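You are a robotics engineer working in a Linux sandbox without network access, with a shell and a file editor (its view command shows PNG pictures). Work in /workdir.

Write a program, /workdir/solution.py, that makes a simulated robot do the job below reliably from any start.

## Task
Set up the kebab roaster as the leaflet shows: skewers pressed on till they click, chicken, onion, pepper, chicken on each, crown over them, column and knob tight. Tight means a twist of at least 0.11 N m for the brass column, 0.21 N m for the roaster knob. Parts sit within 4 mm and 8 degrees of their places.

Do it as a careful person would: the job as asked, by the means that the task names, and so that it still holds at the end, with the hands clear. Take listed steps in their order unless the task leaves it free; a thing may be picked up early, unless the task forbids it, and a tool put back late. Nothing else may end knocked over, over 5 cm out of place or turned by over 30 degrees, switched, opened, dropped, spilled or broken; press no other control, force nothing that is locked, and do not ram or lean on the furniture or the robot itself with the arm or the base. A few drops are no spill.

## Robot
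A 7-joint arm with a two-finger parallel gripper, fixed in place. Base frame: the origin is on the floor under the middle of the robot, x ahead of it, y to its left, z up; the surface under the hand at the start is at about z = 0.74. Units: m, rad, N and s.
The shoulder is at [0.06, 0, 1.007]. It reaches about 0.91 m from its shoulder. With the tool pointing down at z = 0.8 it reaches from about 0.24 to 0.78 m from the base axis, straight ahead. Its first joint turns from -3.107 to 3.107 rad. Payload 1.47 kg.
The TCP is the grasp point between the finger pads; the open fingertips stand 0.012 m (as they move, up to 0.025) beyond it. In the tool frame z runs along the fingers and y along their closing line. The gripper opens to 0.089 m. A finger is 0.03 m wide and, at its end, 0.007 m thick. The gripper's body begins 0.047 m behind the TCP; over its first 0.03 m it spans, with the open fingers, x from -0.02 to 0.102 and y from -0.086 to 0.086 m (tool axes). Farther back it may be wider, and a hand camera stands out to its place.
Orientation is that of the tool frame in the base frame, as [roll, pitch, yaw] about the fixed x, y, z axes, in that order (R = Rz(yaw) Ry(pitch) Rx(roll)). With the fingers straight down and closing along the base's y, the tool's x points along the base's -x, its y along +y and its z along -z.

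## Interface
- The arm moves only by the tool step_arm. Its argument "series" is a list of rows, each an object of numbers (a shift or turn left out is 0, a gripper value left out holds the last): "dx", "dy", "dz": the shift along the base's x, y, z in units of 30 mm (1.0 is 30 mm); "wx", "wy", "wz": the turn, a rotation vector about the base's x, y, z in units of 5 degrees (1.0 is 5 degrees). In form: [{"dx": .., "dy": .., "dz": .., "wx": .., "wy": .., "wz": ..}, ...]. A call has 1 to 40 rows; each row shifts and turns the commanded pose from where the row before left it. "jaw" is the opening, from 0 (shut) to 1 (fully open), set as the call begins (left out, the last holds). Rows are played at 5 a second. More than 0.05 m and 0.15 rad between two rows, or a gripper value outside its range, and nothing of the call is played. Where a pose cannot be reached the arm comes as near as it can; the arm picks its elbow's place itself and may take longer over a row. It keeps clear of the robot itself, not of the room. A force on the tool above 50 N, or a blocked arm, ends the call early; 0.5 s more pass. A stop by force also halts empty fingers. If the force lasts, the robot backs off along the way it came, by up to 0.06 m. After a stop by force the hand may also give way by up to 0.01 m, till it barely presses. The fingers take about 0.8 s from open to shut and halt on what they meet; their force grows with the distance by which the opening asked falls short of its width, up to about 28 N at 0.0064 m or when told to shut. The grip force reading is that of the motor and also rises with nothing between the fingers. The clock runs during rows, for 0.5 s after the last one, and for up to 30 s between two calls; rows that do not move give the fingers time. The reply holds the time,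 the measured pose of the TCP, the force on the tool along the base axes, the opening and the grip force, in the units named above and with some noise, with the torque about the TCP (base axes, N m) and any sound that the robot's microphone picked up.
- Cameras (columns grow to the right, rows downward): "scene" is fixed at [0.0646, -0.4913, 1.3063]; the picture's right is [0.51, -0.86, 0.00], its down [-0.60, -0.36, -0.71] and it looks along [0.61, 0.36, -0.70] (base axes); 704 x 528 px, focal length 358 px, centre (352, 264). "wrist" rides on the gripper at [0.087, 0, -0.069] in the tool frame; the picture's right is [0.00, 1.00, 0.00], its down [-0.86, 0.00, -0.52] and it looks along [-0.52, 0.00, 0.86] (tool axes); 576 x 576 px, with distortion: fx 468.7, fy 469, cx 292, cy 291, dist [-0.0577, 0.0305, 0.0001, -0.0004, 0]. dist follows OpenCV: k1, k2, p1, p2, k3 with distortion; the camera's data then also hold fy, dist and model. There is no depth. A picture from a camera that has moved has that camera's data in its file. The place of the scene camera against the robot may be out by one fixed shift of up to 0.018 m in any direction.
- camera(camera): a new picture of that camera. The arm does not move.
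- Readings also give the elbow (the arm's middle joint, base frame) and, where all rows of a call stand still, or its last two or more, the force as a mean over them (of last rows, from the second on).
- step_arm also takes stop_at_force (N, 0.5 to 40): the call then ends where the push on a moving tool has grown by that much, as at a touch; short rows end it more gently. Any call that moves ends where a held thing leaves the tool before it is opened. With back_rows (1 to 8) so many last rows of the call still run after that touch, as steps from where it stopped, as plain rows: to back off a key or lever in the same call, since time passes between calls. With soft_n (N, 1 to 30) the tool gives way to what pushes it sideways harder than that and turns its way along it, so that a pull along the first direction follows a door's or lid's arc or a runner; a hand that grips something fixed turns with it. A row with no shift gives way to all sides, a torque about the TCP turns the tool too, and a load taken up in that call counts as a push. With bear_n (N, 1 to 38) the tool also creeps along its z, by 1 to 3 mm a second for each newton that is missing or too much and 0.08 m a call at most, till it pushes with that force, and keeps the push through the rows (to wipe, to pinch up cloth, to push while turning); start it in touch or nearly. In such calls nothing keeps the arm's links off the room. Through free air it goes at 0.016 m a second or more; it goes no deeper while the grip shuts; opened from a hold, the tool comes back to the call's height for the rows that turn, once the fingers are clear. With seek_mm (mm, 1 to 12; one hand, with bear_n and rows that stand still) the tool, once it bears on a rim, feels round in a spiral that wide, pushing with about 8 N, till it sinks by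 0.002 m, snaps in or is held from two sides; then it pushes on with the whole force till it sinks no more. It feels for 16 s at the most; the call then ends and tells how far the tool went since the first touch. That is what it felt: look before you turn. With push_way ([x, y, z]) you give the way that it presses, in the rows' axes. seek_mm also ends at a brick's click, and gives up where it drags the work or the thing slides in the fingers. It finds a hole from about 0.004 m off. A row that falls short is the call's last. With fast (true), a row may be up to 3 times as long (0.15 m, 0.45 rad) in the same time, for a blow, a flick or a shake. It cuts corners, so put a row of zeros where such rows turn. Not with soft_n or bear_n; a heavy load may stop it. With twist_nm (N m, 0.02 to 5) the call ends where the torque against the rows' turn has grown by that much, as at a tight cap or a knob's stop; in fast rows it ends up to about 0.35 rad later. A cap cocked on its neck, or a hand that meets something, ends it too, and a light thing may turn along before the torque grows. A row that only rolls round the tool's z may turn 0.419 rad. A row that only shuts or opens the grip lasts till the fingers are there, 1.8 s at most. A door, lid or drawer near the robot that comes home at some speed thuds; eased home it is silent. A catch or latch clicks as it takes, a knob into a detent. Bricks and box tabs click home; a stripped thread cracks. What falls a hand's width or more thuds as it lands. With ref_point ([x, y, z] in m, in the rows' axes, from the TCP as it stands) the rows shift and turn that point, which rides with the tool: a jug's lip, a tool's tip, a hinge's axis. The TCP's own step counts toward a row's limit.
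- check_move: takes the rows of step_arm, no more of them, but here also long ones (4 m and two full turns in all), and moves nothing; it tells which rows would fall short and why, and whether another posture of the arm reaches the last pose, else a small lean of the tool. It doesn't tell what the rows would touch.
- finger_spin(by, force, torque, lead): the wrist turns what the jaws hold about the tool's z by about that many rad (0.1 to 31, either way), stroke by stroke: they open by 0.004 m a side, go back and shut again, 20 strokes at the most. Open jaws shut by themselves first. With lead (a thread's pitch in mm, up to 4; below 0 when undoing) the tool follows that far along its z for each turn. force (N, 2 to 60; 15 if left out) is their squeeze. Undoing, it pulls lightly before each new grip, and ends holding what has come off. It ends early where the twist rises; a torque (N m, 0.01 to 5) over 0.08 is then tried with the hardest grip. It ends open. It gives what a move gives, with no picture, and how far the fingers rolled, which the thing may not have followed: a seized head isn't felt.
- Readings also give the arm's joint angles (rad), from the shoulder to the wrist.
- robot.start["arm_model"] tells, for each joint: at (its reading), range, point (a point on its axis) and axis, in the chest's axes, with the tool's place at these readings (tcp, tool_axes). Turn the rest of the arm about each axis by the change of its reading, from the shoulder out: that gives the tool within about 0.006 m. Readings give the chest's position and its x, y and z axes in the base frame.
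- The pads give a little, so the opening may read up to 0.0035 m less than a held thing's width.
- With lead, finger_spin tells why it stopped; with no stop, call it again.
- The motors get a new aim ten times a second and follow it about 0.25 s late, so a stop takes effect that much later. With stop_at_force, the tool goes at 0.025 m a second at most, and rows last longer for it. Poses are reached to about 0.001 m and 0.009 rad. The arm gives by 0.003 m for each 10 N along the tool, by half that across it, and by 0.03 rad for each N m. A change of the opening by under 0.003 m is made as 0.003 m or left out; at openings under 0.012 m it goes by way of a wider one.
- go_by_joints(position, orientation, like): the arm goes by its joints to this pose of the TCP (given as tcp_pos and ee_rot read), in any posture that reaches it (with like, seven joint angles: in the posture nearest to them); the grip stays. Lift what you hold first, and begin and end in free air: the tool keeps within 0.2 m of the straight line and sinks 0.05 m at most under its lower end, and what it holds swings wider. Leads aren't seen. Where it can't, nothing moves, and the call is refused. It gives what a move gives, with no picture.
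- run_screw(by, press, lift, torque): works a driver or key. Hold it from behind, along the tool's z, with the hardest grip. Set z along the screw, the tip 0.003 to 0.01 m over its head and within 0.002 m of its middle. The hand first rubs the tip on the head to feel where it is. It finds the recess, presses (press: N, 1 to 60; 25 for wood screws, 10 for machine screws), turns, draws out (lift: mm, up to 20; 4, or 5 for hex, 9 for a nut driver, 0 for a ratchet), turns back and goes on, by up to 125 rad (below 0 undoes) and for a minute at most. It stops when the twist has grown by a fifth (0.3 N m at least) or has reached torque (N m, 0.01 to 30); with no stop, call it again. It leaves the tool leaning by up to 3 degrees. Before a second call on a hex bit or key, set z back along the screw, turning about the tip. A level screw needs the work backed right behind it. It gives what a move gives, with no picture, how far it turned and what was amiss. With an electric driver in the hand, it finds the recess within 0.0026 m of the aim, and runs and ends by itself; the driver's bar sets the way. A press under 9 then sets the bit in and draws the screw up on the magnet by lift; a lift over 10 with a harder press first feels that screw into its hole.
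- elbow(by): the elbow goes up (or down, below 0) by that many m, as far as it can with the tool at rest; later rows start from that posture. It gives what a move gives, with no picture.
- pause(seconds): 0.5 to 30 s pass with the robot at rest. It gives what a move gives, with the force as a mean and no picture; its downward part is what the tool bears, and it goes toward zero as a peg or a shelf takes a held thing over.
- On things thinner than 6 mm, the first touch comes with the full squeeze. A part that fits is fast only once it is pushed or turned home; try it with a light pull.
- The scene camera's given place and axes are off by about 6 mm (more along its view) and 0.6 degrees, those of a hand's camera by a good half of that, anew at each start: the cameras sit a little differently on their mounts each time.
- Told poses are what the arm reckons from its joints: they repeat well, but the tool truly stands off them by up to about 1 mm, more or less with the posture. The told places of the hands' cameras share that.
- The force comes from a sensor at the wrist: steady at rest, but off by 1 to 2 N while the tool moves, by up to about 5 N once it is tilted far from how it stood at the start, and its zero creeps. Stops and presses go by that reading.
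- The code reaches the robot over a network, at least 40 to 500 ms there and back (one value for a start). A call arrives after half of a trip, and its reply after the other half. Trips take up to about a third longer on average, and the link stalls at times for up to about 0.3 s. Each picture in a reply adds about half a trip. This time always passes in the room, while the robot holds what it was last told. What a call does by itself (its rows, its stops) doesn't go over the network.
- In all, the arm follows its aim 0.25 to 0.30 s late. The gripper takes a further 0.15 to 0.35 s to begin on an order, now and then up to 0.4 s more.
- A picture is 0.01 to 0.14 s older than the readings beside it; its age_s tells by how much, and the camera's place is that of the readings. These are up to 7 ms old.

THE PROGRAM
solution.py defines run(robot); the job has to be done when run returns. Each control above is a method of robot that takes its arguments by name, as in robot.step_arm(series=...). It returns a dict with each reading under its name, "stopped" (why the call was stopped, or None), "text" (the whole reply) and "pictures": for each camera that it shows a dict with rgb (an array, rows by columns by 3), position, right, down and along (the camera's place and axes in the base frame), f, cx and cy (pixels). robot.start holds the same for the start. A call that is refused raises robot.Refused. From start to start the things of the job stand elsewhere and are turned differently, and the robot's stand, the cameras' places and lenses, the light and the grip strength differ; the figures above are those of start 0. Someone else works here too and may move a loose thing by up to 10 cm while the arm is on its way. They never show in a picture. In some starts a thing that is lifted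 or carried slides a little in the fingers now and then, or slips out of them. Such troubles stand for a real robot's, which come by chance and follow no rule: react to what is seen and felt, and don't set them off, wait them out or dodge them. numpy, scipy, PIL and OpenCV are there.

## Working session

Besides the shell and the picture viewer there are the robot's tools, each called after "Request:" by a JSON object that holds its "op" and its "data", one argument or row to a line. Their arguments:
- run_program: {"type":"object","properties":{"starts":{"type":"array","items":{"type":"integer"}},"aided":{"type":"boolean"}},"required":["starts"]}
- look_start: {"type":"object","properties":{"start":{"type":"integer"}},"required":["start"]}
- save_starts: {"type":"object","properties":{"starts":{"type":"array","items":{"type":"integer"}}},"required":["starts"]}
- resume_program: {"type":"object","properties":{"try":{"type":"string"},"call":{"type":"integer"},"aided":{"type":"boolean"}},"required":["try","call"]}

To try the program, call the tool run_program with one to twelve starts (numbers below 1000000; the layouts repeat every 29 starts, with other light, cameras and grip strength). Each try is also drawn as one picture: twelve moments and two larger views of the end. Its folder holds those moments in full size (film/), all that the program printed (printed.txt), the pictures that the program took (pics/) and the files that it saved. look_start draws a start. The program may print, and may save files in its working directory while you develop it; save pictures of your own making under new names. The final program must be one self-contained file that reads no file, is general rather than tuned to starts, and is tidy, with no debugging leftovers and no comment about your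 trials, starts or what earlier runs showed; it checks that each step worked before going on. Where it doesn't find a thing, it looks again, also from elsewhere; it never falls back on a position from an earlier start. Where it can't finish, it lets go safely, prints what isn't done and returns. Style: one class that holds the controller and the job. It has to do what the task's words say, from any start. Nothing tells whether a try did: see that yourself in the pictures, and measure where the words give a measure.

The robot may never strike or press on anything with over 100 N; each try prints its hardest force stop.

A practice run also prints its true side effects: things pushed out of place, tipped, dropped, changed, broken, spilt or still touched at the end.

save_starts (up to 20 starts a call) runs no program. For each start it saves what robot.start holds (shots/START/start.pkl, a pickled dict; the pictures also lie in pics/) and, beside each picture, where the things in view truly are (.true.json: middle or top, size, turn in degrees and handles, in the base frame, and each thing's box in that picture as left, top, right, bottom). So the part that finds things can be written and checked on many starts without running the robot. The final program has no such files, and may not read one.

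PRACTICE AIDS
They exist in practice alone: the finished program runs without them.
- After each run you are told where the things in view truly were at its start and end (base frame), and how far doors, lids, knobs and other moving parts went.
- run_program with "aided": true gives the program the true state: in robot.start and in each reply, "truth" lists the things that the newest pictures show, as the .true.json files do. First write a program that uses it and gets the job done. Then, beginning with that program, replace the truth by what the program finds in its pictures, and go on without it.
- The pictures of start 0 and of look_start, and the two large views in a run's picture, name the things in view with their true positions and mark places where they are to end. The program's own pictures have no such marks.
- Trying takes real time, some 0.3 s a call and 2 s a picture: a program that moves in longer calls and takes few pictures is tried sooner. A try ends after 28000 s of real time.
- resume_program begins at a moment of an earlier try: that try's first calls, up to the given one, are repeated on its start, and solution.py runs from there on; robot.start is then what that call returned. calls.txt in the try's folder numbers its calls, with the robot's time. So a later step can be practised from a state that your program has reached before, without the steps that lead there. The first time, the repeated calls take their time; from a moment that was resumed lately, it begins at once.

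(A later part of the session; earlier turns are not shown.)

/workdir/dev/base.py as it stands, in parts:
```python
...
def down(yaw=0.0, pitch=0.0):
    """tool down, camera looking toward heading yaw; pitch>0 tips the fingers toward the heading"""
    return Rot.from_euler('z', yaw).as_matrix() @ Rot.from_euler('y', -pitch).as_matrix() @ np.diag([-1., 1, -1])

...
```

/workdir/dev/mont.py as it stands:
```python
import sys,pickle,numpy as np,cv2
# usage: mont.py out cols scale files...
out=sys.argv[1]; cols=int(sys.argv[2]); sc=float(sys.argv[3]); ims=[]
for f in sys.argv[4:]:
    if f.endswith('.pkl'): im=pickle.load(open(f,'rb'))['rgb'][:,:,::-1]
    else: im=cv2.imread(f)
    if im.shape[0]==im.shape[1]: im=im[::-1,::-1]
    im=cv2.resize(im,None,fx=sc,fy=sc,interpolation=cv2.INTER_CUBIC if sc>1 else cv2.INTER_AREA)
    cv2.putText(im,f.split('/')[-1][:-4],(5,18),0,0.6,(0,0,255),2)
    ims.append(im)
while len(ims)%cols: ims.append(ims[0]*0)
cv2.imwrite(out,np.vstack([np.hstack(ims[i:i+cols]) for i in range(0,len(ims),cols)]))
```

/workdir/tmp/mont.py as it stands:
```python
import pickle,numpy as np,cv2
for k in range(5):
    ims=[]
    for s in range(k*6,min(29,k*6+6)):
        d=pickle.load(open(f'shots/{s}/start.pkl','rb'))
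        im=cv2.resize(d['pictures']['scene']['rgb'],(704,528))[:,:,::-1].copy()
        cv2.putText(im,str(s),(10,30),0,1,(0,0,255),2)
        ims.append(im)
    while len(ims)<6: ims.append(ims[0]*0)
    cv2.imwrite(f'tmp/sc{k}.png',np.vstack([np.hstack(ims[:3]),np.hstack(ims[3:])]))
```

Request:
{"op": "run_program", "data": {
  "starts": [0]
}}

```text
start 0: the program ran to its end; ended at 104 s after 68 calls; force stops 0; side effects: none; picture: runs/004_start0/film.png
truly, at the start (base frame, m): roaster pan middle [0.47, -0.08, 0.766], turned -89.0 degrees; chicken chunk middle [0.407, 0.196, 0.765], turned 10.0 degrees; onion round middle [0.646, 0.134, 0.756], turned -99.0 degrees; green pepper chunk middle [0.58, 0.127, 0.759], turned -89.0 degrees; chicken chunk middle [0.629, -0.05, 0.765], turned -20.0 degrees; chicken chunk middle [0.306, 0.143, 0.765], turned 177.0 degrees; onion round middle [0.522, 0.143, 0.76], turned 108.0 degrees; green pepper chunk middle [0.578, 0.205, 0.759], turned -89.0 degrees; chicken chunk middle [0.457, 0.13, 0.765], turned -115.0 degrees; chicken chunk middle [0.314, 0.053, 0.765], turned 76.0 degrees; onion round middle [0.487, 0.265, 0.76], turned 7.0 degrees; green pepper chunk middle [0.577, 0.283, 0.759], turned -89.0 degrees; chicken chunk middle [0.408, 0.356, 0.759], turned 19.0 degrees; three-armed crown middle [0.366, -0.433, 0.759], turned -169.0 degrees; upright skewer middle [0.349, -0.288, 0.821], turned -89.0 degrees; upright skewer middle [0.424, -0.287, 0.821], turned -89.0 degrees
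truly, at the end (base frame, m): roaster pan middle [0.47, -0.08, 0.766], turned -89.0 degrees; chicken chunk middle [0.407, 0.196, 0.765], turned 10.0 degrees; onion round middle [0.646, 0.134, 0.756], turned -99.0 degrees; green pepper chunk middle [0.58, 0.127, 0.759], turned -89.0 degrees; chicken chunk middle [0.629, -0.05, 0.765], turned -20.0 degrees; chicken chunk middle [0.306, 0.143, 0.765], turned 177.0 degrees; onion round middle [0.522, 0.143, 0.76], turned 108.0 degrees; green pepper chunk middle [0.578, 0.205, 0.759], turned -89.0 degrees; chicken chunk middle [0.457, 0.13, 0.765], turned -115.0 degrees; chicken chunk middle [0.314, 0.053, 0.765], turned 76.0 degrees; onion round middle [0.487, 0.265, 0.76], turned 7.0 degrees; green pepper chunk middle [0.577, 0.283, 0.759], turned -89.0 degrees; chicken chunk middle [0.408, 0.356, 0.759], turned 19.0 degrees; three-armed crown middle [0.366, -0.433, 0.759], turned -169.0 degrees; upright skewer middle [0.349, -0.288, 0.821], turned -89.0 degrees; upright skewer middle [0.424, -0.287, 0.821], turned -89.0 degrees
force': [0.6, 0.3, 0.0], 'wrist_torque': [-0.04, 0.04, -0.03], 'finger_gap': 0.0887, 'gripper_force': 0.0, 'joint angles': [-0.511, 0.52, -0.485, 1.323, 0.738, 1.204, 1.801]} err [-0.3  0.3 -1. ] 0.13
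travel [0.45 0.1  1.  ] {} -> {'clock': 85.4, 'tcp_pos': [0.4501, 0.0997, 1.001], 'ft_force': [0.1, -0.3, -0.2], 'mean force': [-0.14, 0.04, -0.22], 'wrist_torque': [0.04, 0.01, -0.01], 'finger_gap': 0.0887, 'gripper_force': 0.1, 'joint angles': [0.262, -0.248, -0.012, 2.203, -0.002, 1.183, 1.822]} err [ 0.1 -0.3  1. ] 0.26
travel [0.5    0.102  0.9478] {} -> {'clock': 87.0, 'tcp_pos': [0.5007, 0.1014, 0.9474], 'ft_force': [0.1, -0.1, 0.0], 'mean force': [0.41, -0.04, -0.39], 'wrist_torque': [0.01, 0.02, -0.01], 'finger_gap': 0.0887, 'gripper_force': 0.1, 'joint angles': [0.248, -0.033, -0.023, 2.136, 0.0, 1.042, 1.803]} err [ 0.7 -0.6 -0.4] 0.46
travel [0.568  0.17   0.9478] {} -> {'clock': 90.6, 'tcp_pos': [0.5673, 0.1703, 0.9476], 'ft_force': [0.2, 0.1, 0.1], 'mean force': [0.25, 0.17, 0.18], 'wrist_torque': [-0.02, 0.03, -0.01], 'finger_gap': 0.0887, 'gripper_force': 0.1, 'joint angles': [0.241, 0.23, 0.091, 1.812, -0.023, 1.096, 0.333]} err [-0.7  0.3 -0.2] 0.47
travel [0.5    0.238  0.9478] {} -> {'clock': 94.3, 'tcp_pos': [0.5002, 0.2379, 0.9476], 'ft_force': [0.4, 0.0, -0.1], 'mean force': [0.24, 0.13, -0.01], 'wrist_torque': [0.0, 0.06, -0.01], 'finger_gap': 0.0887, 'gripper_force': 0.1, 'joint angles': [0.225, 0.12, 0.283, 1.96, -0.04, 1.063, -1.044]} err [ 0.2 -0.1 -0.2] 0.24
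travel [0.5    0.2249 0.8478] {} -> {'clock': 96.3, 'tcp_pos': [0.4999, 0.225, 0.8476], 'ft_force': [0.1, -0.4, -0.1], 'mean force': [0.21, -0.16, -0.53], 'wrist_torque': [0.06, 0.03, -0.01], 'finger_gap': 0.0887, 'gripper_force': 0.0, 'joint angles': [0.393, 0.405, 0.248, 1.871, -0.459, 1.168, -0.695]} err [-0.1  0.1 -0.2] 0.2
travel [0.4675 0.17   0.9075] {} -> {'clock': 100.4, 'tcp_pos': [0.4673, 0.1706, 0.9078], 'ft_force': [0.1, -0.2, 0.2], 'mean force': [-0.13, -0.11, 0.3], 'wrist_torque': [0.02, 0.02, 0.0], 'finger_gap': 0.0887, 'gripper_force': 0.0, 'joint angles': [0.255, -0.234, 0.157, 2.641, -0.525, 0.311, 0.881]} err [-0.2  0.6  0.3] 0.33
travel [0.4804 0.17   1.2072] {} -> {'clock': 103.2, 'tcp_pos': [0.4806, 0.1696, 1.2076], 'ft_force': [-0.1, -0.1, 0.1], 'mean force': [-0.13, -0.11, 0.44], 'wrist_torque': [0.01, -0.01, 0.0], 'finger_gap': 0.0887, 'gripper_force': 0.1, 'joint angles': [0.422, -0.384, 0.049, 1.906, -0.216, 1.175, 0.513]} err [ 0.2 -0.4  0.4] 0.19
```

```bash
cd /workdir && R=runs/004_start0; head -7 $R/printed.txt | sed 's/| chest pos.*//' | cut -c1-520; grep travel $R/printed.txt | sed "s/{} -> .*'joint angles'//" | cut -c1-250; python3 dev/mont.py tmp/a.png 4 0.85 $R/pan[0-6].pkl $R/col?.pkl;  python3 dev/mont.py tmp/b.png 3 1 $R/g[0-2].pkl $R/h?.pkl; python3 dev/mont.py tmp/c.png 4 0.85 $R/cr?.pkl $R/kn[023].pkl $R/fo?.pkl
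```

```text
travel [ 0.45 -0.06  1.05] {} -> {'clock': 5.1, 'tcp_pos': [0.4506, -0.0614, 1.0498], 'ft_force': [0.0, -0.1, 0.0], 'wrist_torque': [0.01, 0.01, -0.01], 'finger_gap': 0.0887, 'gripper_force': 0.1, 'joint angles': [-1.04, -0.407, 0.733, 2.089, 0.276, 1.368, -0.407]} err [ 0.6 -1.4 -0.2] 0.17
pause {'seconds': 1} -> clock: 6.8 | tcp_pos: [0.4506, -0.0613, 1.0496] | ee_rot: [3.141, -0.002, -0.002] | ft_force: [0.1, -0.1, 0.0] | mean force: [0.11, -0.13, -0.08] | wrist_torque: [0.02, 0.03, 0.0] | finger_gap: 0.0887 | gripper_force: 0.1 | joint angles: [-1.04, -0.408, 0.735, 2.089, 0.276, 1.368, -0.403] | elbow: [0.05, 0.087, 1.2911] 
step_arm {} -> clock: 8.9 | tcp_pos: [0.4507, 0.0734, 1.05] | ee_rot: [3.141, -0.002, -0.002] | ft_force: [-0.1, -0.2, 0.2] | wrist_torque: [0.03, -0.01, 0.0] | finger_gap: 0.0887 | gripper_force: 0.1 | joint angles: [-0.944, -0.51, 0.902, 2.072, 0.398, 1.415, -0.171] | elbow: [0.026, 0.117, 1.2789] | joints allow a turn about the tool's z of: [3.84, -3.142] 
step_arm {} -> clock: 11.0 | tcp_pos: [0.4509, -0.0594, 1.0492] | ee_rot: [3.141, -0.002, -0.002] | ft_force: [-0.1, -0.3, -0.2] | wrist_torque: [0.03, -0.01, 0.0] | finger_gap: 0.0887 | gripper_force: 0.0 | joint angles: [-1.047, -0.41, 0.744, 2.089, 0.279, 1.37, -0.401] | elbow: [0.0499, 0.0878, 1.2909] | joints allow a turn about the tool's z of: [4.189, -2.793] 
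step_arm {} -> clock: 13.1 | tcp_pos: [0.4506, -0.0609, 1.0494] | ee_rot: [3.141, -0.002, -0.002] | ft_force: [-0.2, -0.1, -0.1] | mean force: [-0.1, -0.34, -0.18] | wrist_torque: [0.0, -0.02, 0.0] | finger_gap: 0.0887 | gripper_force: 0.1 | joint angles: [-1.047, -0.41, 0.74, 2.089, 0.279, 1.37, -0.405] | elbow: [0.0499, 0.0878, 1.2909] | joints allow a turn about the tool's z of: [4.189, -2.793] 
pause {'seconds': 1} -> clock: 14.8 | tcp_pos: [0.4507, -0.0608, 1.0493] | ee_rot: [3.141, -0.002, -0.002] | ft_force: [-0.1, 0.1, -0.1] | mean force: [-0.1, -0.08, -0.05] | wrist_torque: [-0.01, -0.01, -0.01] | finger_gap: 0.0887 | gripper_force: 0.0 | joint angles: [-1.047, -0.41, 0.74, 2.089, 0.279, 1.37, -0.405] | elbow: [0.0499, 0.0878, 1.2909] 
go_by_joints {'position': [0.45, -0.06, 1.05], 'orientation': [np.float64(3.141592653589793), np.float64(0.0), np.float64(-2.220446049250313e-16)], 'like': [-0.15, -0.3, 0, 2.1, 0, 1.35, 0]} -> clock: 16.8 | tcp_pos: [0.4502, -0.0601, 1.05] | ee_rot: [-3.14, 0.0, 0.0] | ft_force: [0.1, -0.4, 0.4] | wrist_torque: [0.04, 0.01, -0.01] | finger_gap: 0.0887 | gripper_force: 0.1 | joint angles: [-0.117, -0.286, -0.031, 2.096, -0.007, 1.332, -0.145] | elbow: [0.028, 0.0022, 1.303] 
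travel [ 0.45 -0.06  1.05] : [-1.04, -0.407, 0.733, 2.089, 0.276, 1.368, -0.407]} err [ 0.6 -1.4 -0.2] 0.17
travel [ 0.5122 -0.08    0.905 ] : [-0.127, 0.037, -0.049, 2.183, 0.005, 0.922, -0.178]} err [-0.6  0.2  0.2] 0.09
travel [ 0.4489 -0.1165  0.905 ] : [-0.223, -0.129, -0.065, 2.368, -0.012, 0.902, 1.815]} err [1.  0.  0.4] 0.17
travel [ 0.4929 -0.1197  0.8528] : [-0.288, 0.255, -0.075, 2.044, 0.236, 1.096, 0.548]} err [0.1 0.1 0.2] 0.32
travel [ 0.4375 -0.08    0.9075] : [-0.138, -0.463, -0.082, 2.868, 0.271, 0.253, -0.464]} err [-0.7  0.  -0.7] 0.11
travel [ 0.4929 -0.0403  0.8528] : [-0.155, 0.162, 0.18, 2.183, -0.339, 0.988, -0.808]} err [ 0.7 -0.2 -0. ] 0.11
travel [ 0.4648 -0.0645  0.8622] : [-0.291, -0.042, 0.133, 2.417, 0.01, 0.764, -2.063]} err [-0.3  0.  -0.5] 0.21
travel [ 0.47   -0.0088  0.8351] : [-0.065, 0.148, 0.312, 2.334, -0.773, 0.995, -0.777]} err [-0.2  0.4 -0.6] 0.27
travel [ 0.575  -0.1637  0.93  ] : [-0.257, 0.328, 0.201, 1.806, -0.714, 1.218, -1.101]} err [ 0.6 -0.4 -0.4] 0.51
travel [ 0.5635 -0.2203  1.0178] : [-0.583, 0.253, 0.195, 1.581, -0.049, 1.314, -1.754]} err [ 0.2 -0.1  0.4] 0.28
travel [ 0.618  -0.287   1.0178] : [-0.464, 0.569, -0.014, 1.11, 0.003, 1.461, -0.476]} err [-0.2  0.5  0.7] 0.21
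travel [ 0.55   -0.355   1.0178] : [-0.419, 0.476, -0.293, 1.281, 0.136, 1.401, 0.864]} err [-0.2 -0.1 -1.1] 0.18
travel [ 0.55   -0.4367  0.9622] : [-0.723, 1.012, -0.187, 0.435, 0.356, 1.906, 0.819], 'out of reach, approached as far as the arm can': 'row 3 (row 3: the arm is stretched; short by 0.019 m and 0.087 rad)'} err [ 1.  36.5 24. ] 12.68
travel [ 0.366  -0.501   0.9478] : [-0.688, 0.44, -0.421, 1.553, 0.194, 1.19, 0.422]} err [-0.5 -0.1 -0. ] 0.29
travel [ 0.3356 -0.433   0.9574] : [-0.895, 0.03, -0.265, 2.135, 0.628, 0.864, -1.545]} err [ 0.7  0.5 -0.5] 0.33
travel [ 0.3801 -0.4073  0.9576] : [-0.822, 0.243, -0.178, 1.758, 0.23, 1.251, -2.154]} err [-0.2 -0.1  0.1] 0.18
travel [ 0.668  -0.435   0.9528] : [-0.667, 1.077, -0.194, 0.424, 0.215, 1.67, -1.014], 'out of reach, approached as far as the arm can': 'row 7 (row 7: the arm is stretched; short by 0.039 m and 0.14 rad)'} err [-77.5  -5.    1.3] 15.76
travel [ 0.6    -0.4513  0.8672] : [-0.552, 1.054, -0.365, 0.756, 0.318, 1.377, 0.77]} err [-0.6 -1.  -0.5] 0.42
travel [ 0.5992 -0.4352  0.8415] : [-0.401, 1.021, -0.562, 0.958, 0.489, 1.274, 2.066]} err [1.  0.2 0.6] 0.37
travel [ 0.5633 -0.4424  0.8318] : [-0.531, 0.714, -0.384, 1.56, 0.955, 0.852, 1.51]} err [-0.4  0.3  0. ] 0.18
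travel [0.45 0.1  1.  ] : [0.262, -0.248, -0.012, 2.203, -0.002, 1.183, 1.822]} err [ 0.1 -0.3  1. ] 0.26
travel [0.5    0.102  0.9478] : [0.248, -0.033, -0.023, 2.136, 0.0, 1.042, 1.803]} err [ 0.7 -0.6 -0.4] 0.46
travel [0.568  0.17   0.9478] : [0.241, 0.23, 0.091, 1.812, -0.023, 1.096, 0.333]} err [-0.7  0.3 -0.2] 0.47
travel [0.5    0.238  0.9478] : [0.225, 0.12, 0.283, 1.96, -0.04, 1.063, -1.044]} err [ 0.2 -0.1 -0.2] 0.24
travel [0.5    0.2249 0.8478] : [0.393, 0.405, 0.248, 1.871, -0.459, 1.168, -0.695]} err [-0.1  0.1 -0.2] 0.2
travel [0.4675 0.17   0.9075] : [0.255, -0.234, 0.157, 2.641, -0.525, 0.311, 0.881]} err [-0.2  0.6  0.3] 0.33
travel [0.4804 0.17   1.2072] : [0.422, -0.384, 0.049, 1.906, -0.216, 1.175, 0.513]} err [ 0.2 -0.4  0.4] 0.19
```

View /workdir/tmp/a.png

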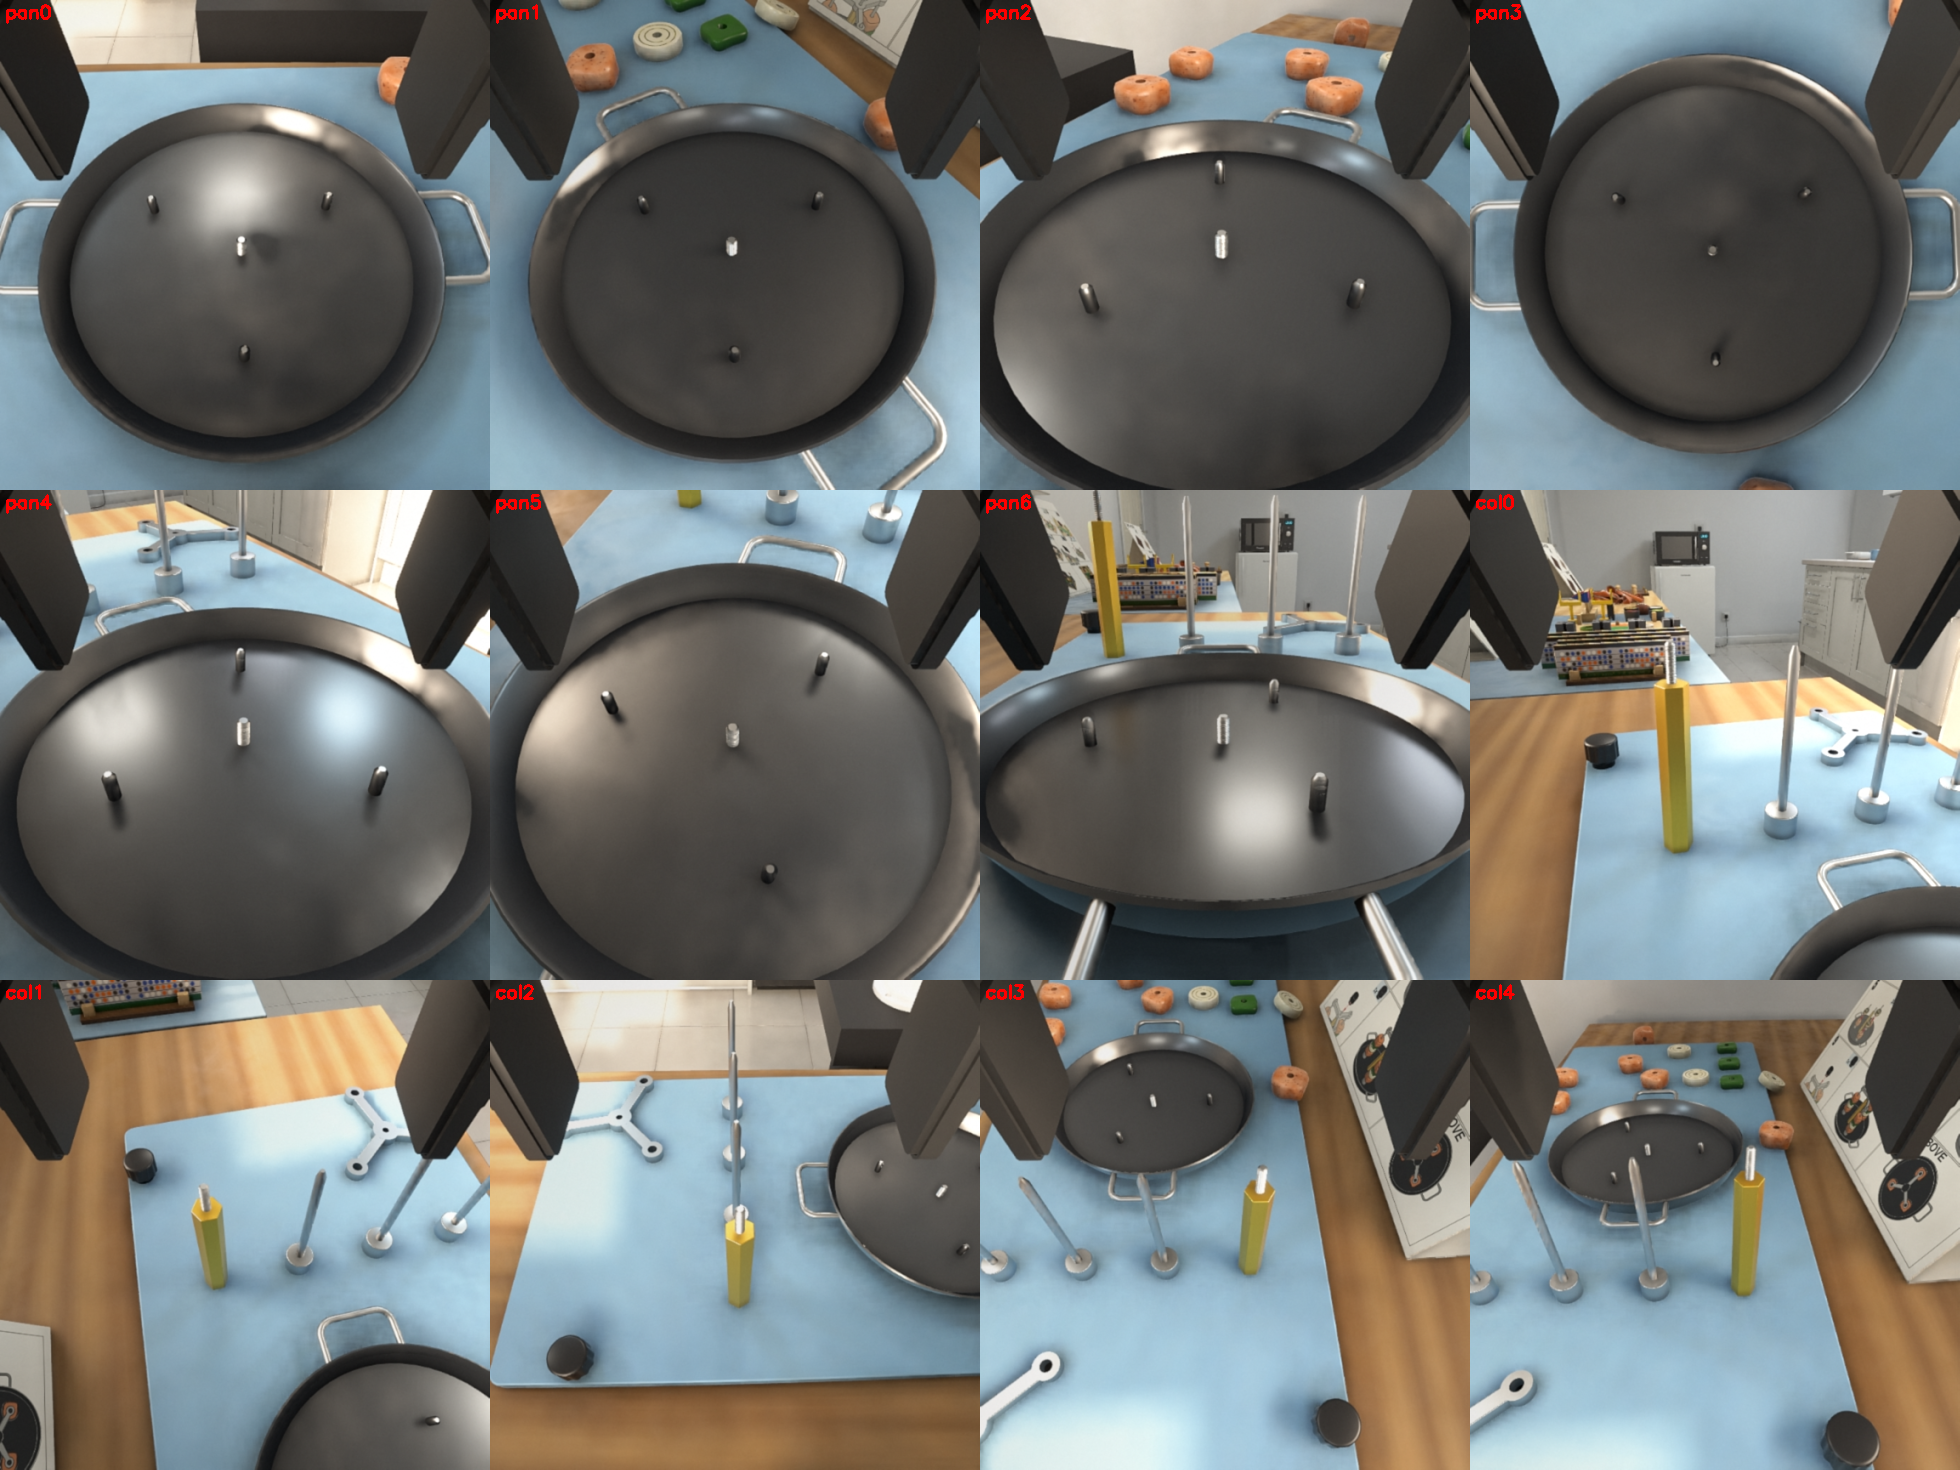

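View /workdir/tmp/b.png

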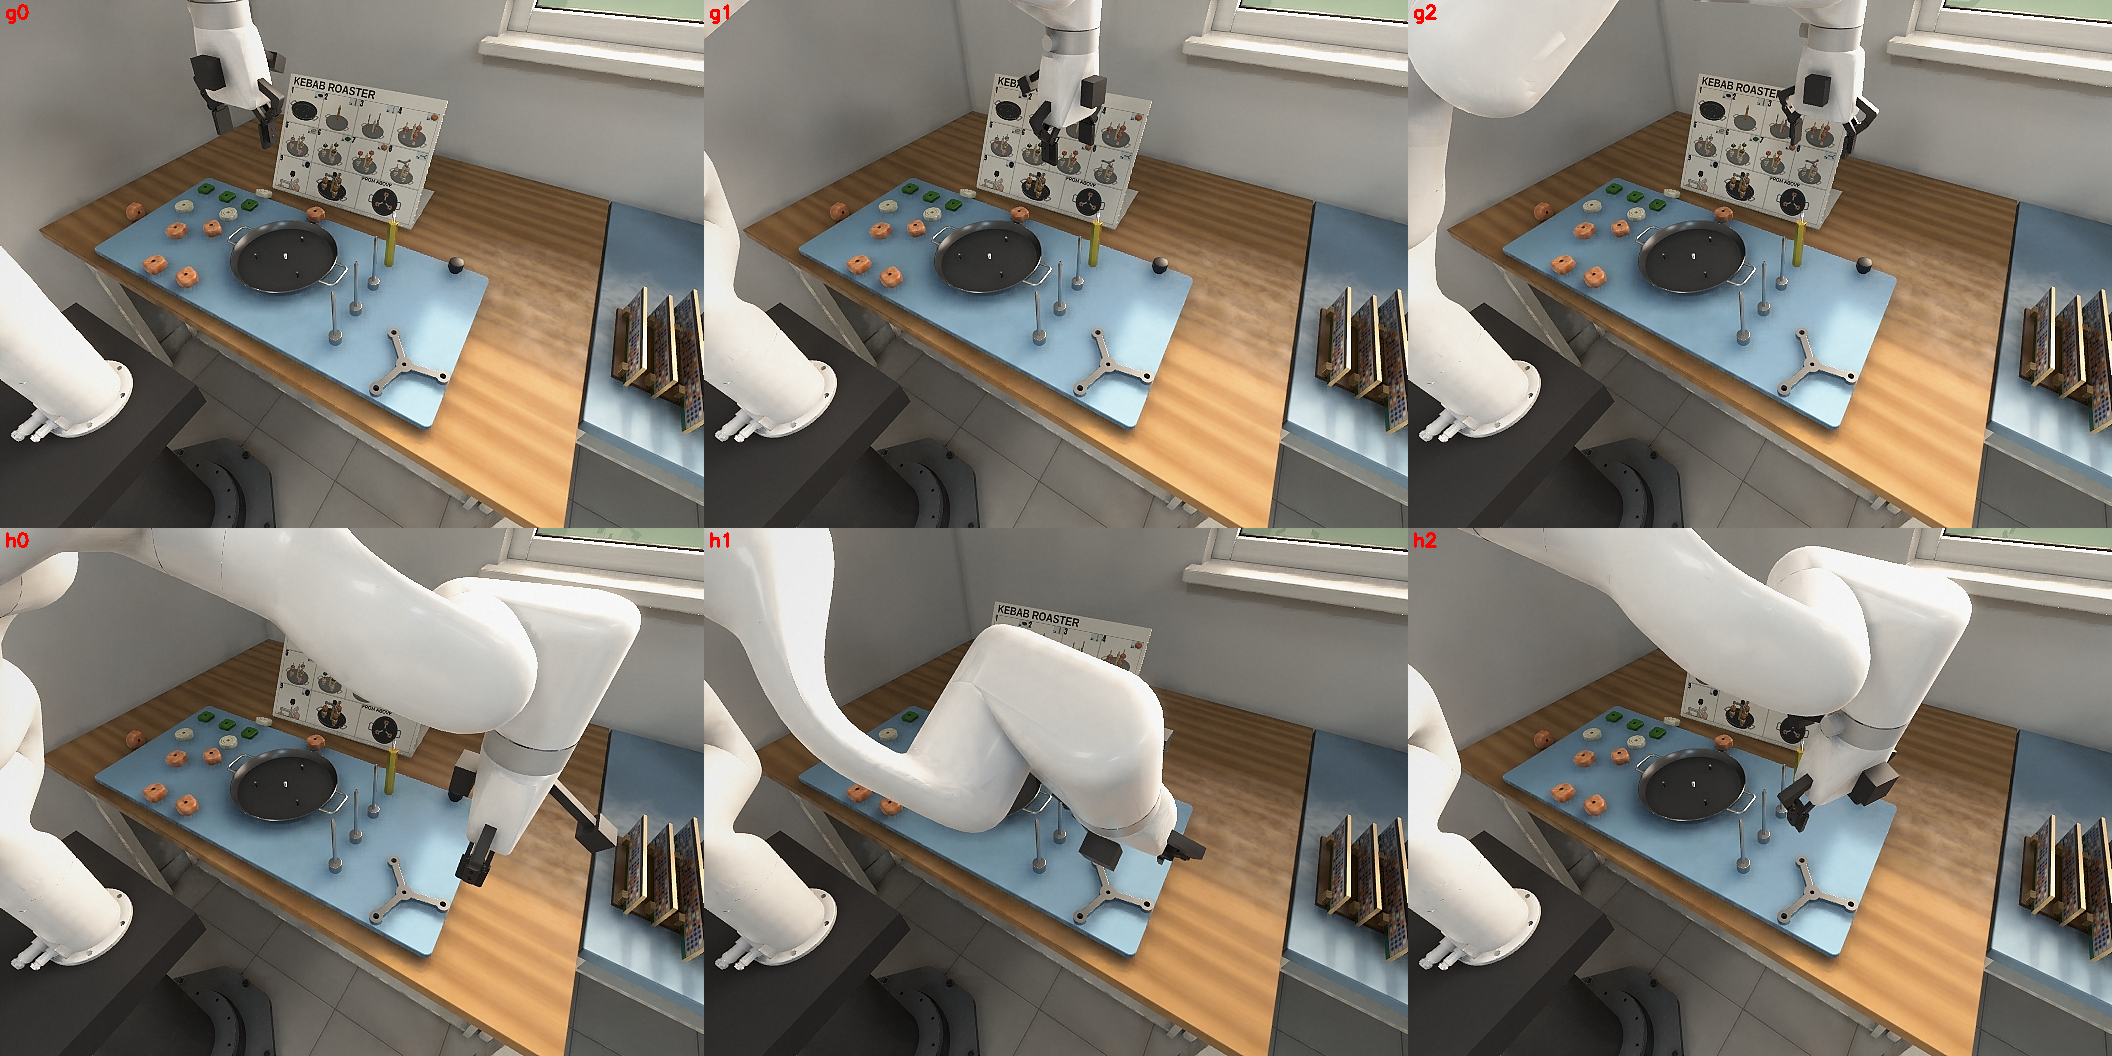

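View /workdir/tmp/c.png

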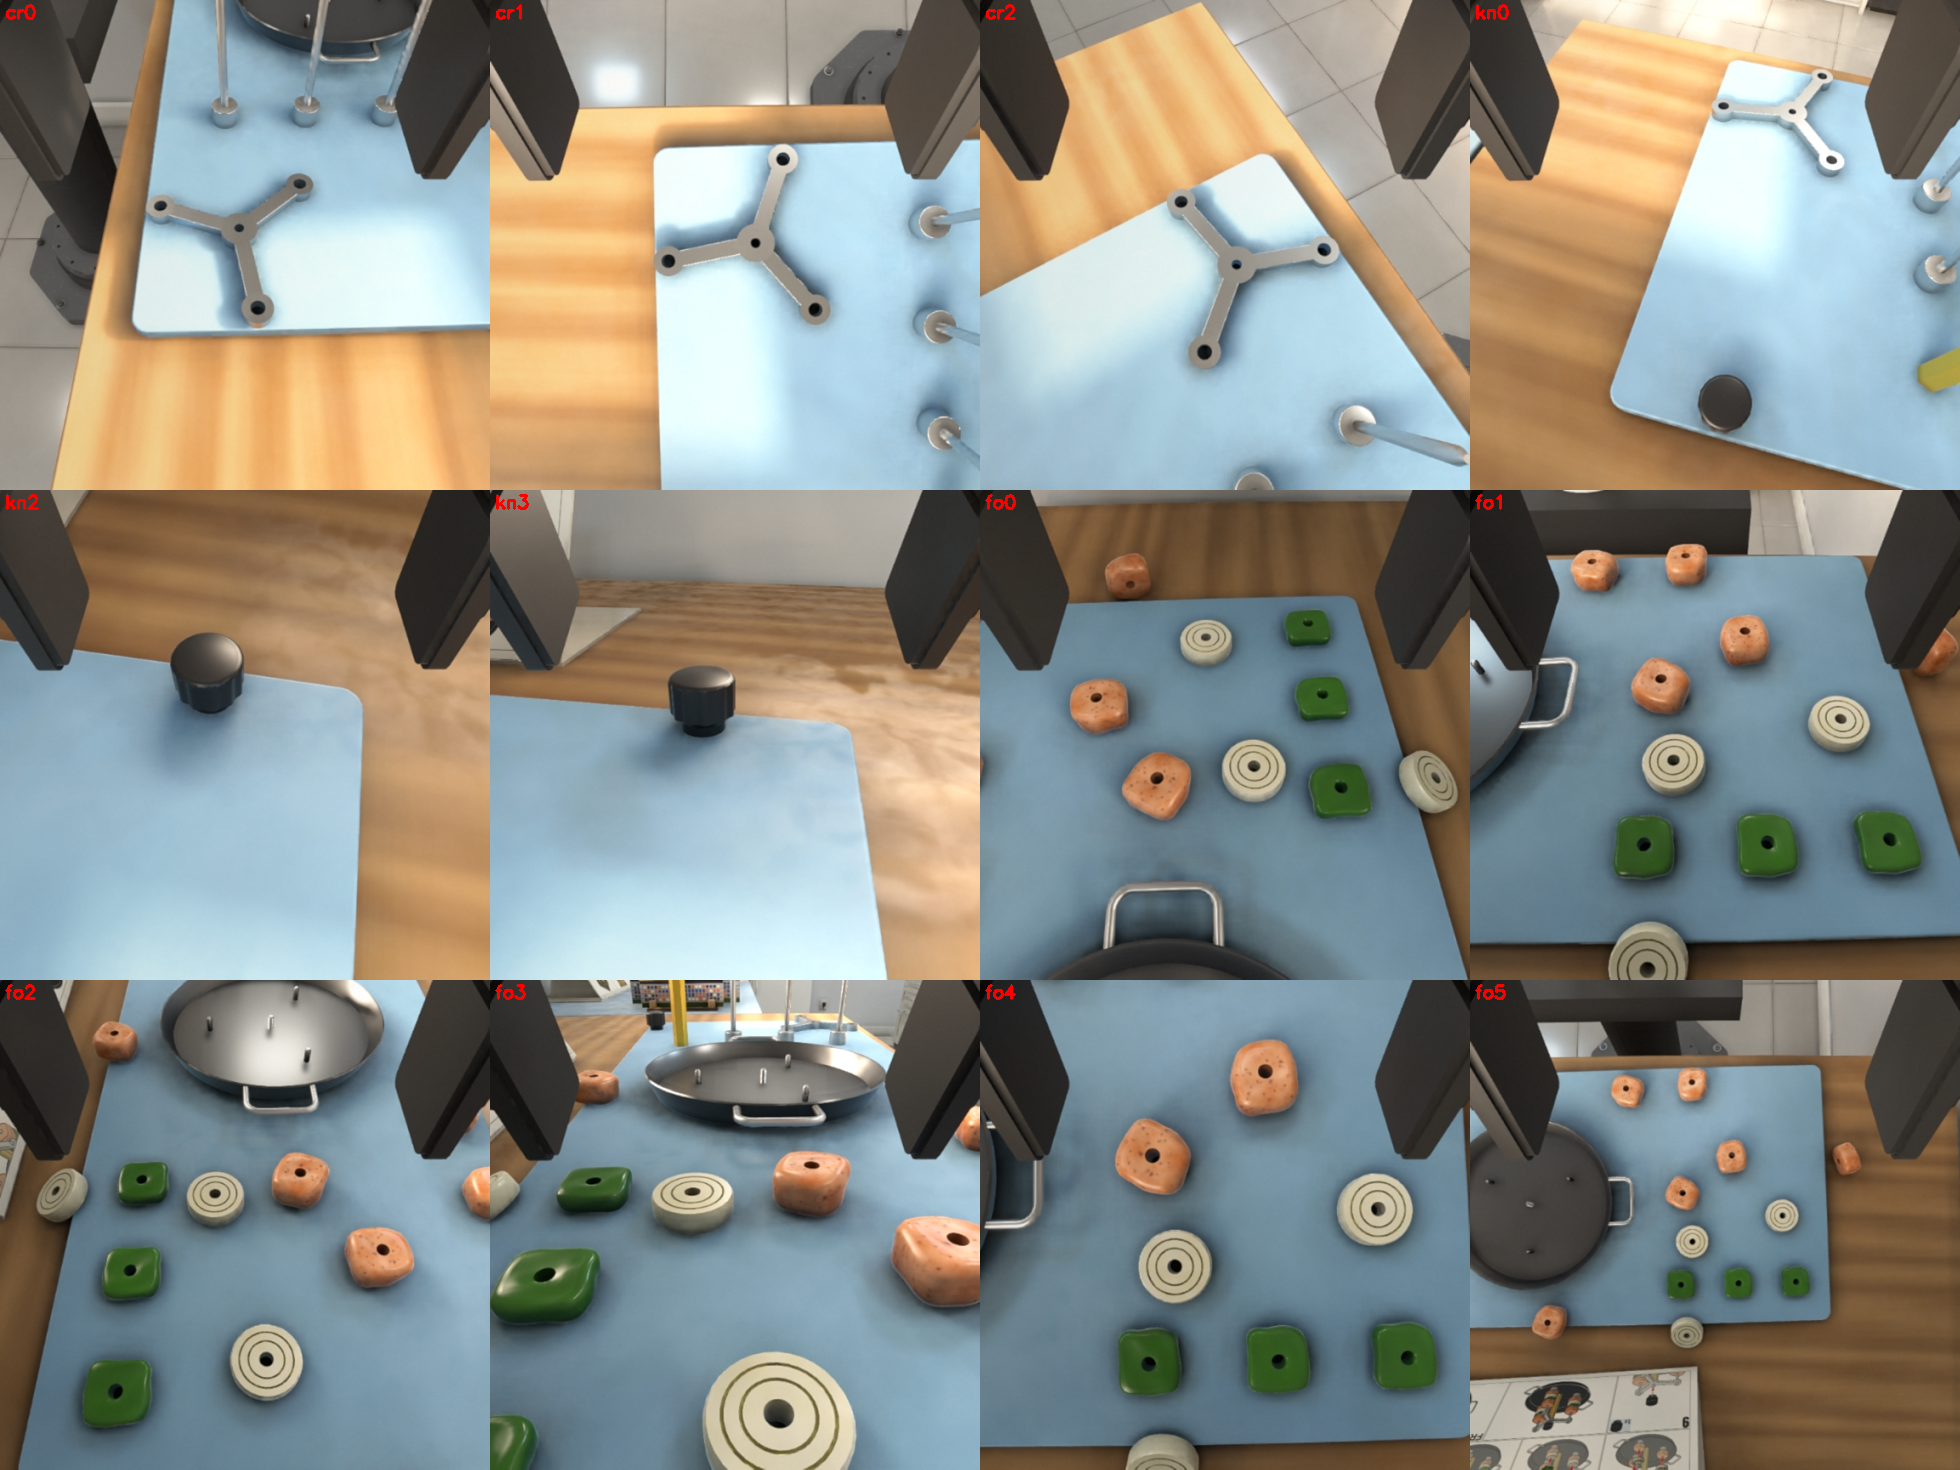

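```bash
cd /workdir
cat > dev/cam.py <<'E'
import numpy as np, cv2, pickle
from scipy.spatial.transform import Rotation as Rot
from scipy.optimize import least_squares
from scipy import ndimage as ndi
np.set_printoptions(precision=4,suppress=True,linewidth=200)
class Cam:
    def __init__(s,pic,corr=np.zeros(6)):
        if isinstance(pic,str): pic=pickle.load(open(pic,'rb'))
        s.pic=pic; s.rgb=pic['rgb']
        A=np.array([pic['right'],pic['down'],pic['along']]).T
        u,_,v=np.linalg.svd(A); s.A0=u@v; s.c0=np.array(pic['position'])
        s.f=np.array([pic['f'],pic.get('fy',pic['f'])]); s.pp=np.array([pic['cx'],pic['cy']]); s.dist=np.array(pic.get('dist',np.zeros(5)),float)
        s.set(corr)
    def set(s,corr):
        s.c=s.c0+s.A0@corr[:3]; s.A=s.A0@Rot.from_rotvec(corr[3:6]).as_matrix(); return s
    def project(s,P):
        q=(np.asarray(P,float)-s.c)@s.A; x=q[...,0]/q[...,2]; y=q[...,1]/q[...,2]
        k1,k2,p1,p2,k3=s.dist; r=x*x+y*y; g=1+r*(k1+r*(k2+r*k3))
        return np.stack([x*g+2*p1*x*y+p2*(r+2*x*x),y*g+p1*(r+2*y*y)+2*p2*x*y],-1)*s.f+s.pp
    def ray(s,uv):
        uv=np.asarray(uv,float); K=np.array([[s.f[0],0,s.pp[0]],[0,s.f[1],s.pp[1]],[0,0,1]])
        n=cv2.undistortPoints(uv.reshape(-1,1,2),K,s.dist).reshape(uv.shape)
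        return np.concatenate([n,np.ones(n.shape[:-1]+(1,))],-1)@s.A.T
    def on(s,uv,z):
        d=s.ray(uv); return s.c+d*((z-s.c[2])/d[...,2:])
    def plan(s,c,z,half,res):
        t=np.arange(-half,half+res/2,res); X,Y=np.meshgrid(c[0]+t,c[1]-t)
        uv=s.project(np.stack([X,Y,X*0+z],-1)).astype(np.float32)
        return cv2.remap(s.rgb,uv[...,0],uv[...,1],cv2.INTER_CUBIC)
def circle(c,r,n=120):
    a=np.arange(n)*2*np.pi/n; return np.array(c)+r*np.stack([np.cos(a),np.sin(a),0*a],-1)
def tri(cams,uvs):
    r=least_squares(lambda p:np.concatenate([c.project(p)-u for c,u in zip(cams,uvs)]),cams[0].on(np.array(uvs[0],float),0.8))
    return r.x,np.abs(r.fun).max()
def calib(cams,c,verbose=True,R0=None):
    x=np.r_[np.zeros(6),c,0.778,0.113]
    for reach in (14,6,3):
        obs=[]
        for cam in cams:
            cam.set(x[:6]); im=cam.rgb.astype(float); F=ndi.gaussian_filter(im[...,2]-im[...,0]*0.8,0.8)
            u=cam.project(circle(x[6:9],x[9])); t=np.roll(u,-1,0)-np.roll(u,1,0); n=np.stack([-t[:,1],t[:,0]],-1); n/=np.linalg.norm(n,axis=1)[:,None]
            n*=np.sign(((u-u.mean(0))*n).sum(1))[:,None]
            k=np.arange(-reach,reach+.01,0.25); S=u[:,None]+k[None,:,None]*n[:,None]
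            g=np.gradient(ndi.map_coordinates(F,[S[...,1],S[...,0]],order=3),axis=1)*4
            j=g.argmax(1); ok=(g.max(1)>6)&(j>0)&(j<len(k)-1)&(S.min((1,2))>1)&(S.max((1,2))<574)
            obs.append((ok,u+k[j,None]*n,n))
        def res(x):
            P=circle(x[6:9],x[9])
            return np.concatenate([((cam.set(x[:6]).project(P)-e)*n).sum(1)[ok] for cam,(ok,e,n) in zip(cams,obs)]+[x[:3]/0.004,x[3:6]/0.007])
        r=least_squares(res,x,loss='cauchy',f_scale=reach/8,x_scale=0.001); x=r.x
        if verbose: print(x,len(r.fun),np.median(np.abs(r.fun)))
    for cam in cams: cam.set(x[:6])
    return x
def crop(cam,P,half,sc,draw=[]):
    u=cam.project(P); t=(np.arange(2*half*sc)/sc-half); X,Y=np.meshgrid(u[0]-t,u[1]-t)
    im=cv2.remap(cam.rgb,X.astype(np.float32),Y.astype(np.float32),cv2.INTER_CUBIC)[:,:,::-1].copy()
    for D in draw:
        for q in (u-cam.project(D)+half)*sc:
            if abs(q).max()<1e4: cv2.circle(im,(int(round(q[0])),int(round(q[1]))),1,(0,0,255),-1)
    return im
E
cat > tmp/m1.py <<'E'
import sys; sys.path.insert(0,'dev')
from cam import *
R='runs/004_start0/'
cams=[Cam(R+f'pan{i}.pkl') for i in range(7)]
x=calib(cams[:6],[0.47,-0.08])
np.save('tmp/corr0.npy',x)
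cams[6].set(x[:6])
c=x[6:8]
rows=[]
for k in range(4):
    a=np.radians(1.0)+k*2*np.pi/3; p=c+(0.065*np.array([np.cos(a),np.sin(a)]) if k<3 else 0)
    D=[circle([*p,0.757],0.003,12),circle([*p,0.770],0.002,12)]
    rows.append(np.hstack([crop(cam,[*p,0.763],28,4,D) for cam in cams]))
cv2.imwrite('tmp/a.png',np.vstack(rows))
E
python3 tmp/m1.py
```

```text
[ 0.      0.0044  0.0059  0.0007  0.0045  0.0036  0.4696 -0.0803  0.7759  0.1155] 366 0.37051537181276106
[-0.0004  0.0043  0.0058 -0.0008  0.0064  0.0027  0.4696 -0.0803  0.7761  0.1157] 495 0.2368717958796717
[-0.0003  0.0042  0.006  -0.0013  0.006   0.003   0.4696 -0.0803  0.7761  0.1156] 495 0.2335820614506003
```

View /workdir/tmp/a.png

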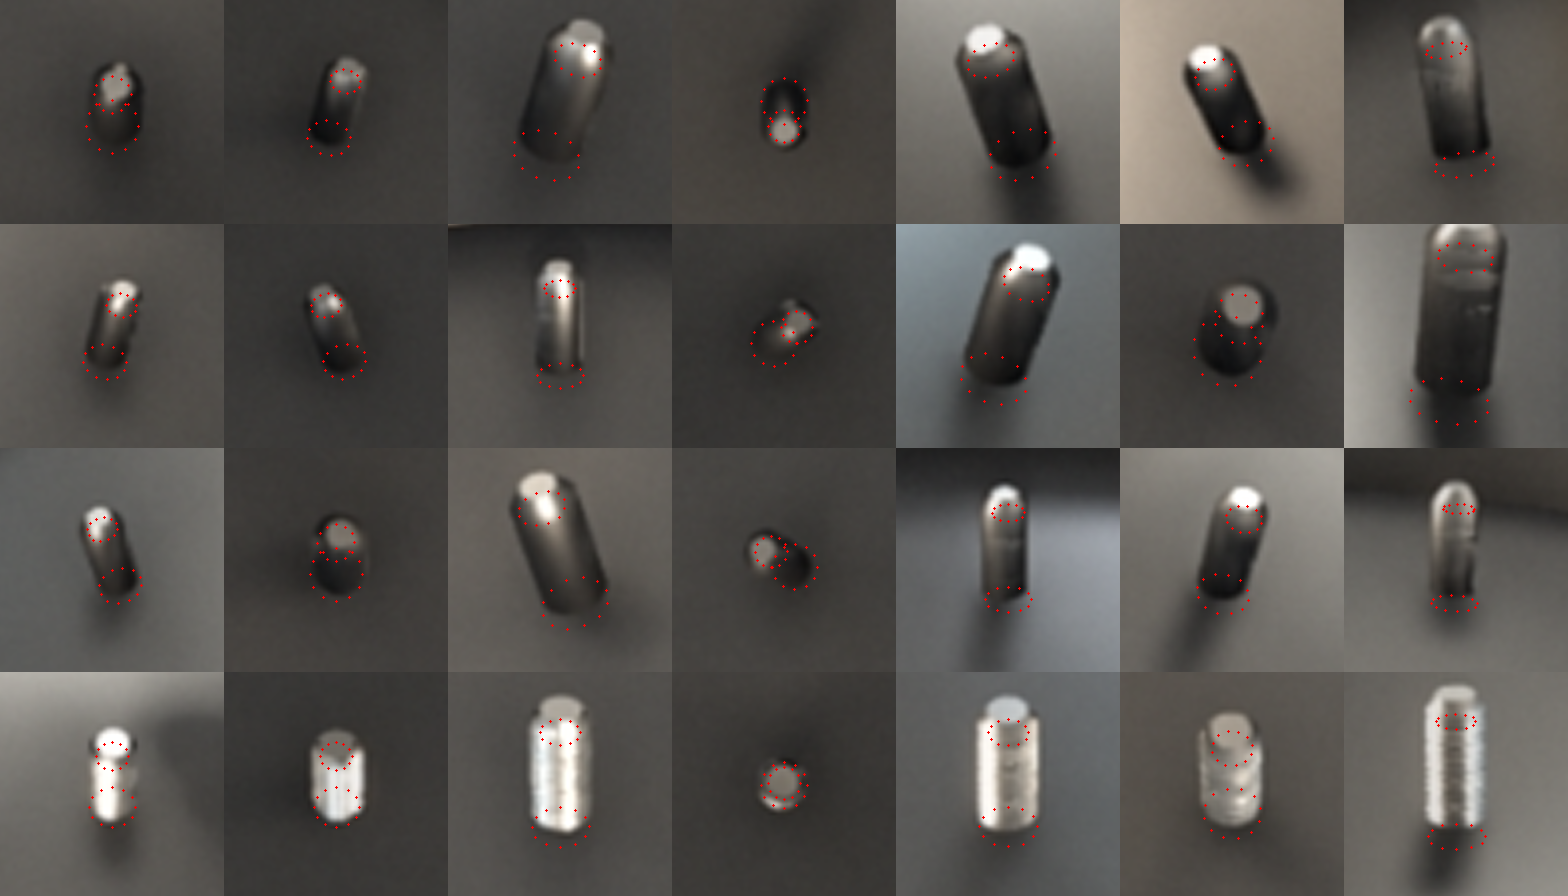

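```bash
cd /workdir && sed -i 's|+\[x\[:3\]/0.004,x\[3:6\]/0.007\])|+[x[:3]/0.004,x[3:6]/0.007])|; s|P=circle(x\[6:9\],x\[9\])$|P=circle(x[6:9],R0 or x[9])|' dev/cam.py && cat > tmp/m1.py <<'E'
import sys; sys.path.insert(0,'dev')
from cam import *
R='runs/004_start0/'
cams=[Cam(R+f'pan{i}.pkl') for i in range(7)]
x=calib(cams[:6],[0.47,-0.08],R0=0.113)
np.save('tmp/corr0.npy',x)
rows=[]
for cam in cams[:4]:
    P=circle(x[6:9],0.113,12); u=cam.project(P); ok=(u.min(1)>20)&(u.max(1)<556)
    P=P[ok]; P=P[np.linspace(0,len(P)-1,6).astype(int)]
    rows.append(np.hstack([crop(cam,p,20,6,[circle(x[6:9],0.113,200)]) for p in P]))
cv2.imwrite('tmp/a.png',np.vstack(rows))
E
python3 tmp/m1.py
```

```text
[-0.0002  0.0061  0.0117  0.0072  0.005   0.0035  0.4696 -0.0802  0.7749  0.113 ] 366 0.36741529909554826
[ 0.0005  0.0045  0.0115  0.0001  0.0027  0.0055  0.4695 -0.0803  0.7755  0.113 ] 484 0.2826803195601676
[ 0.001   0.0041  0.0115 -0.0013  0.0009  0.0089  0.4695 -0.0803  0.7756  0.113 ] 472 0.2708413294873959
```

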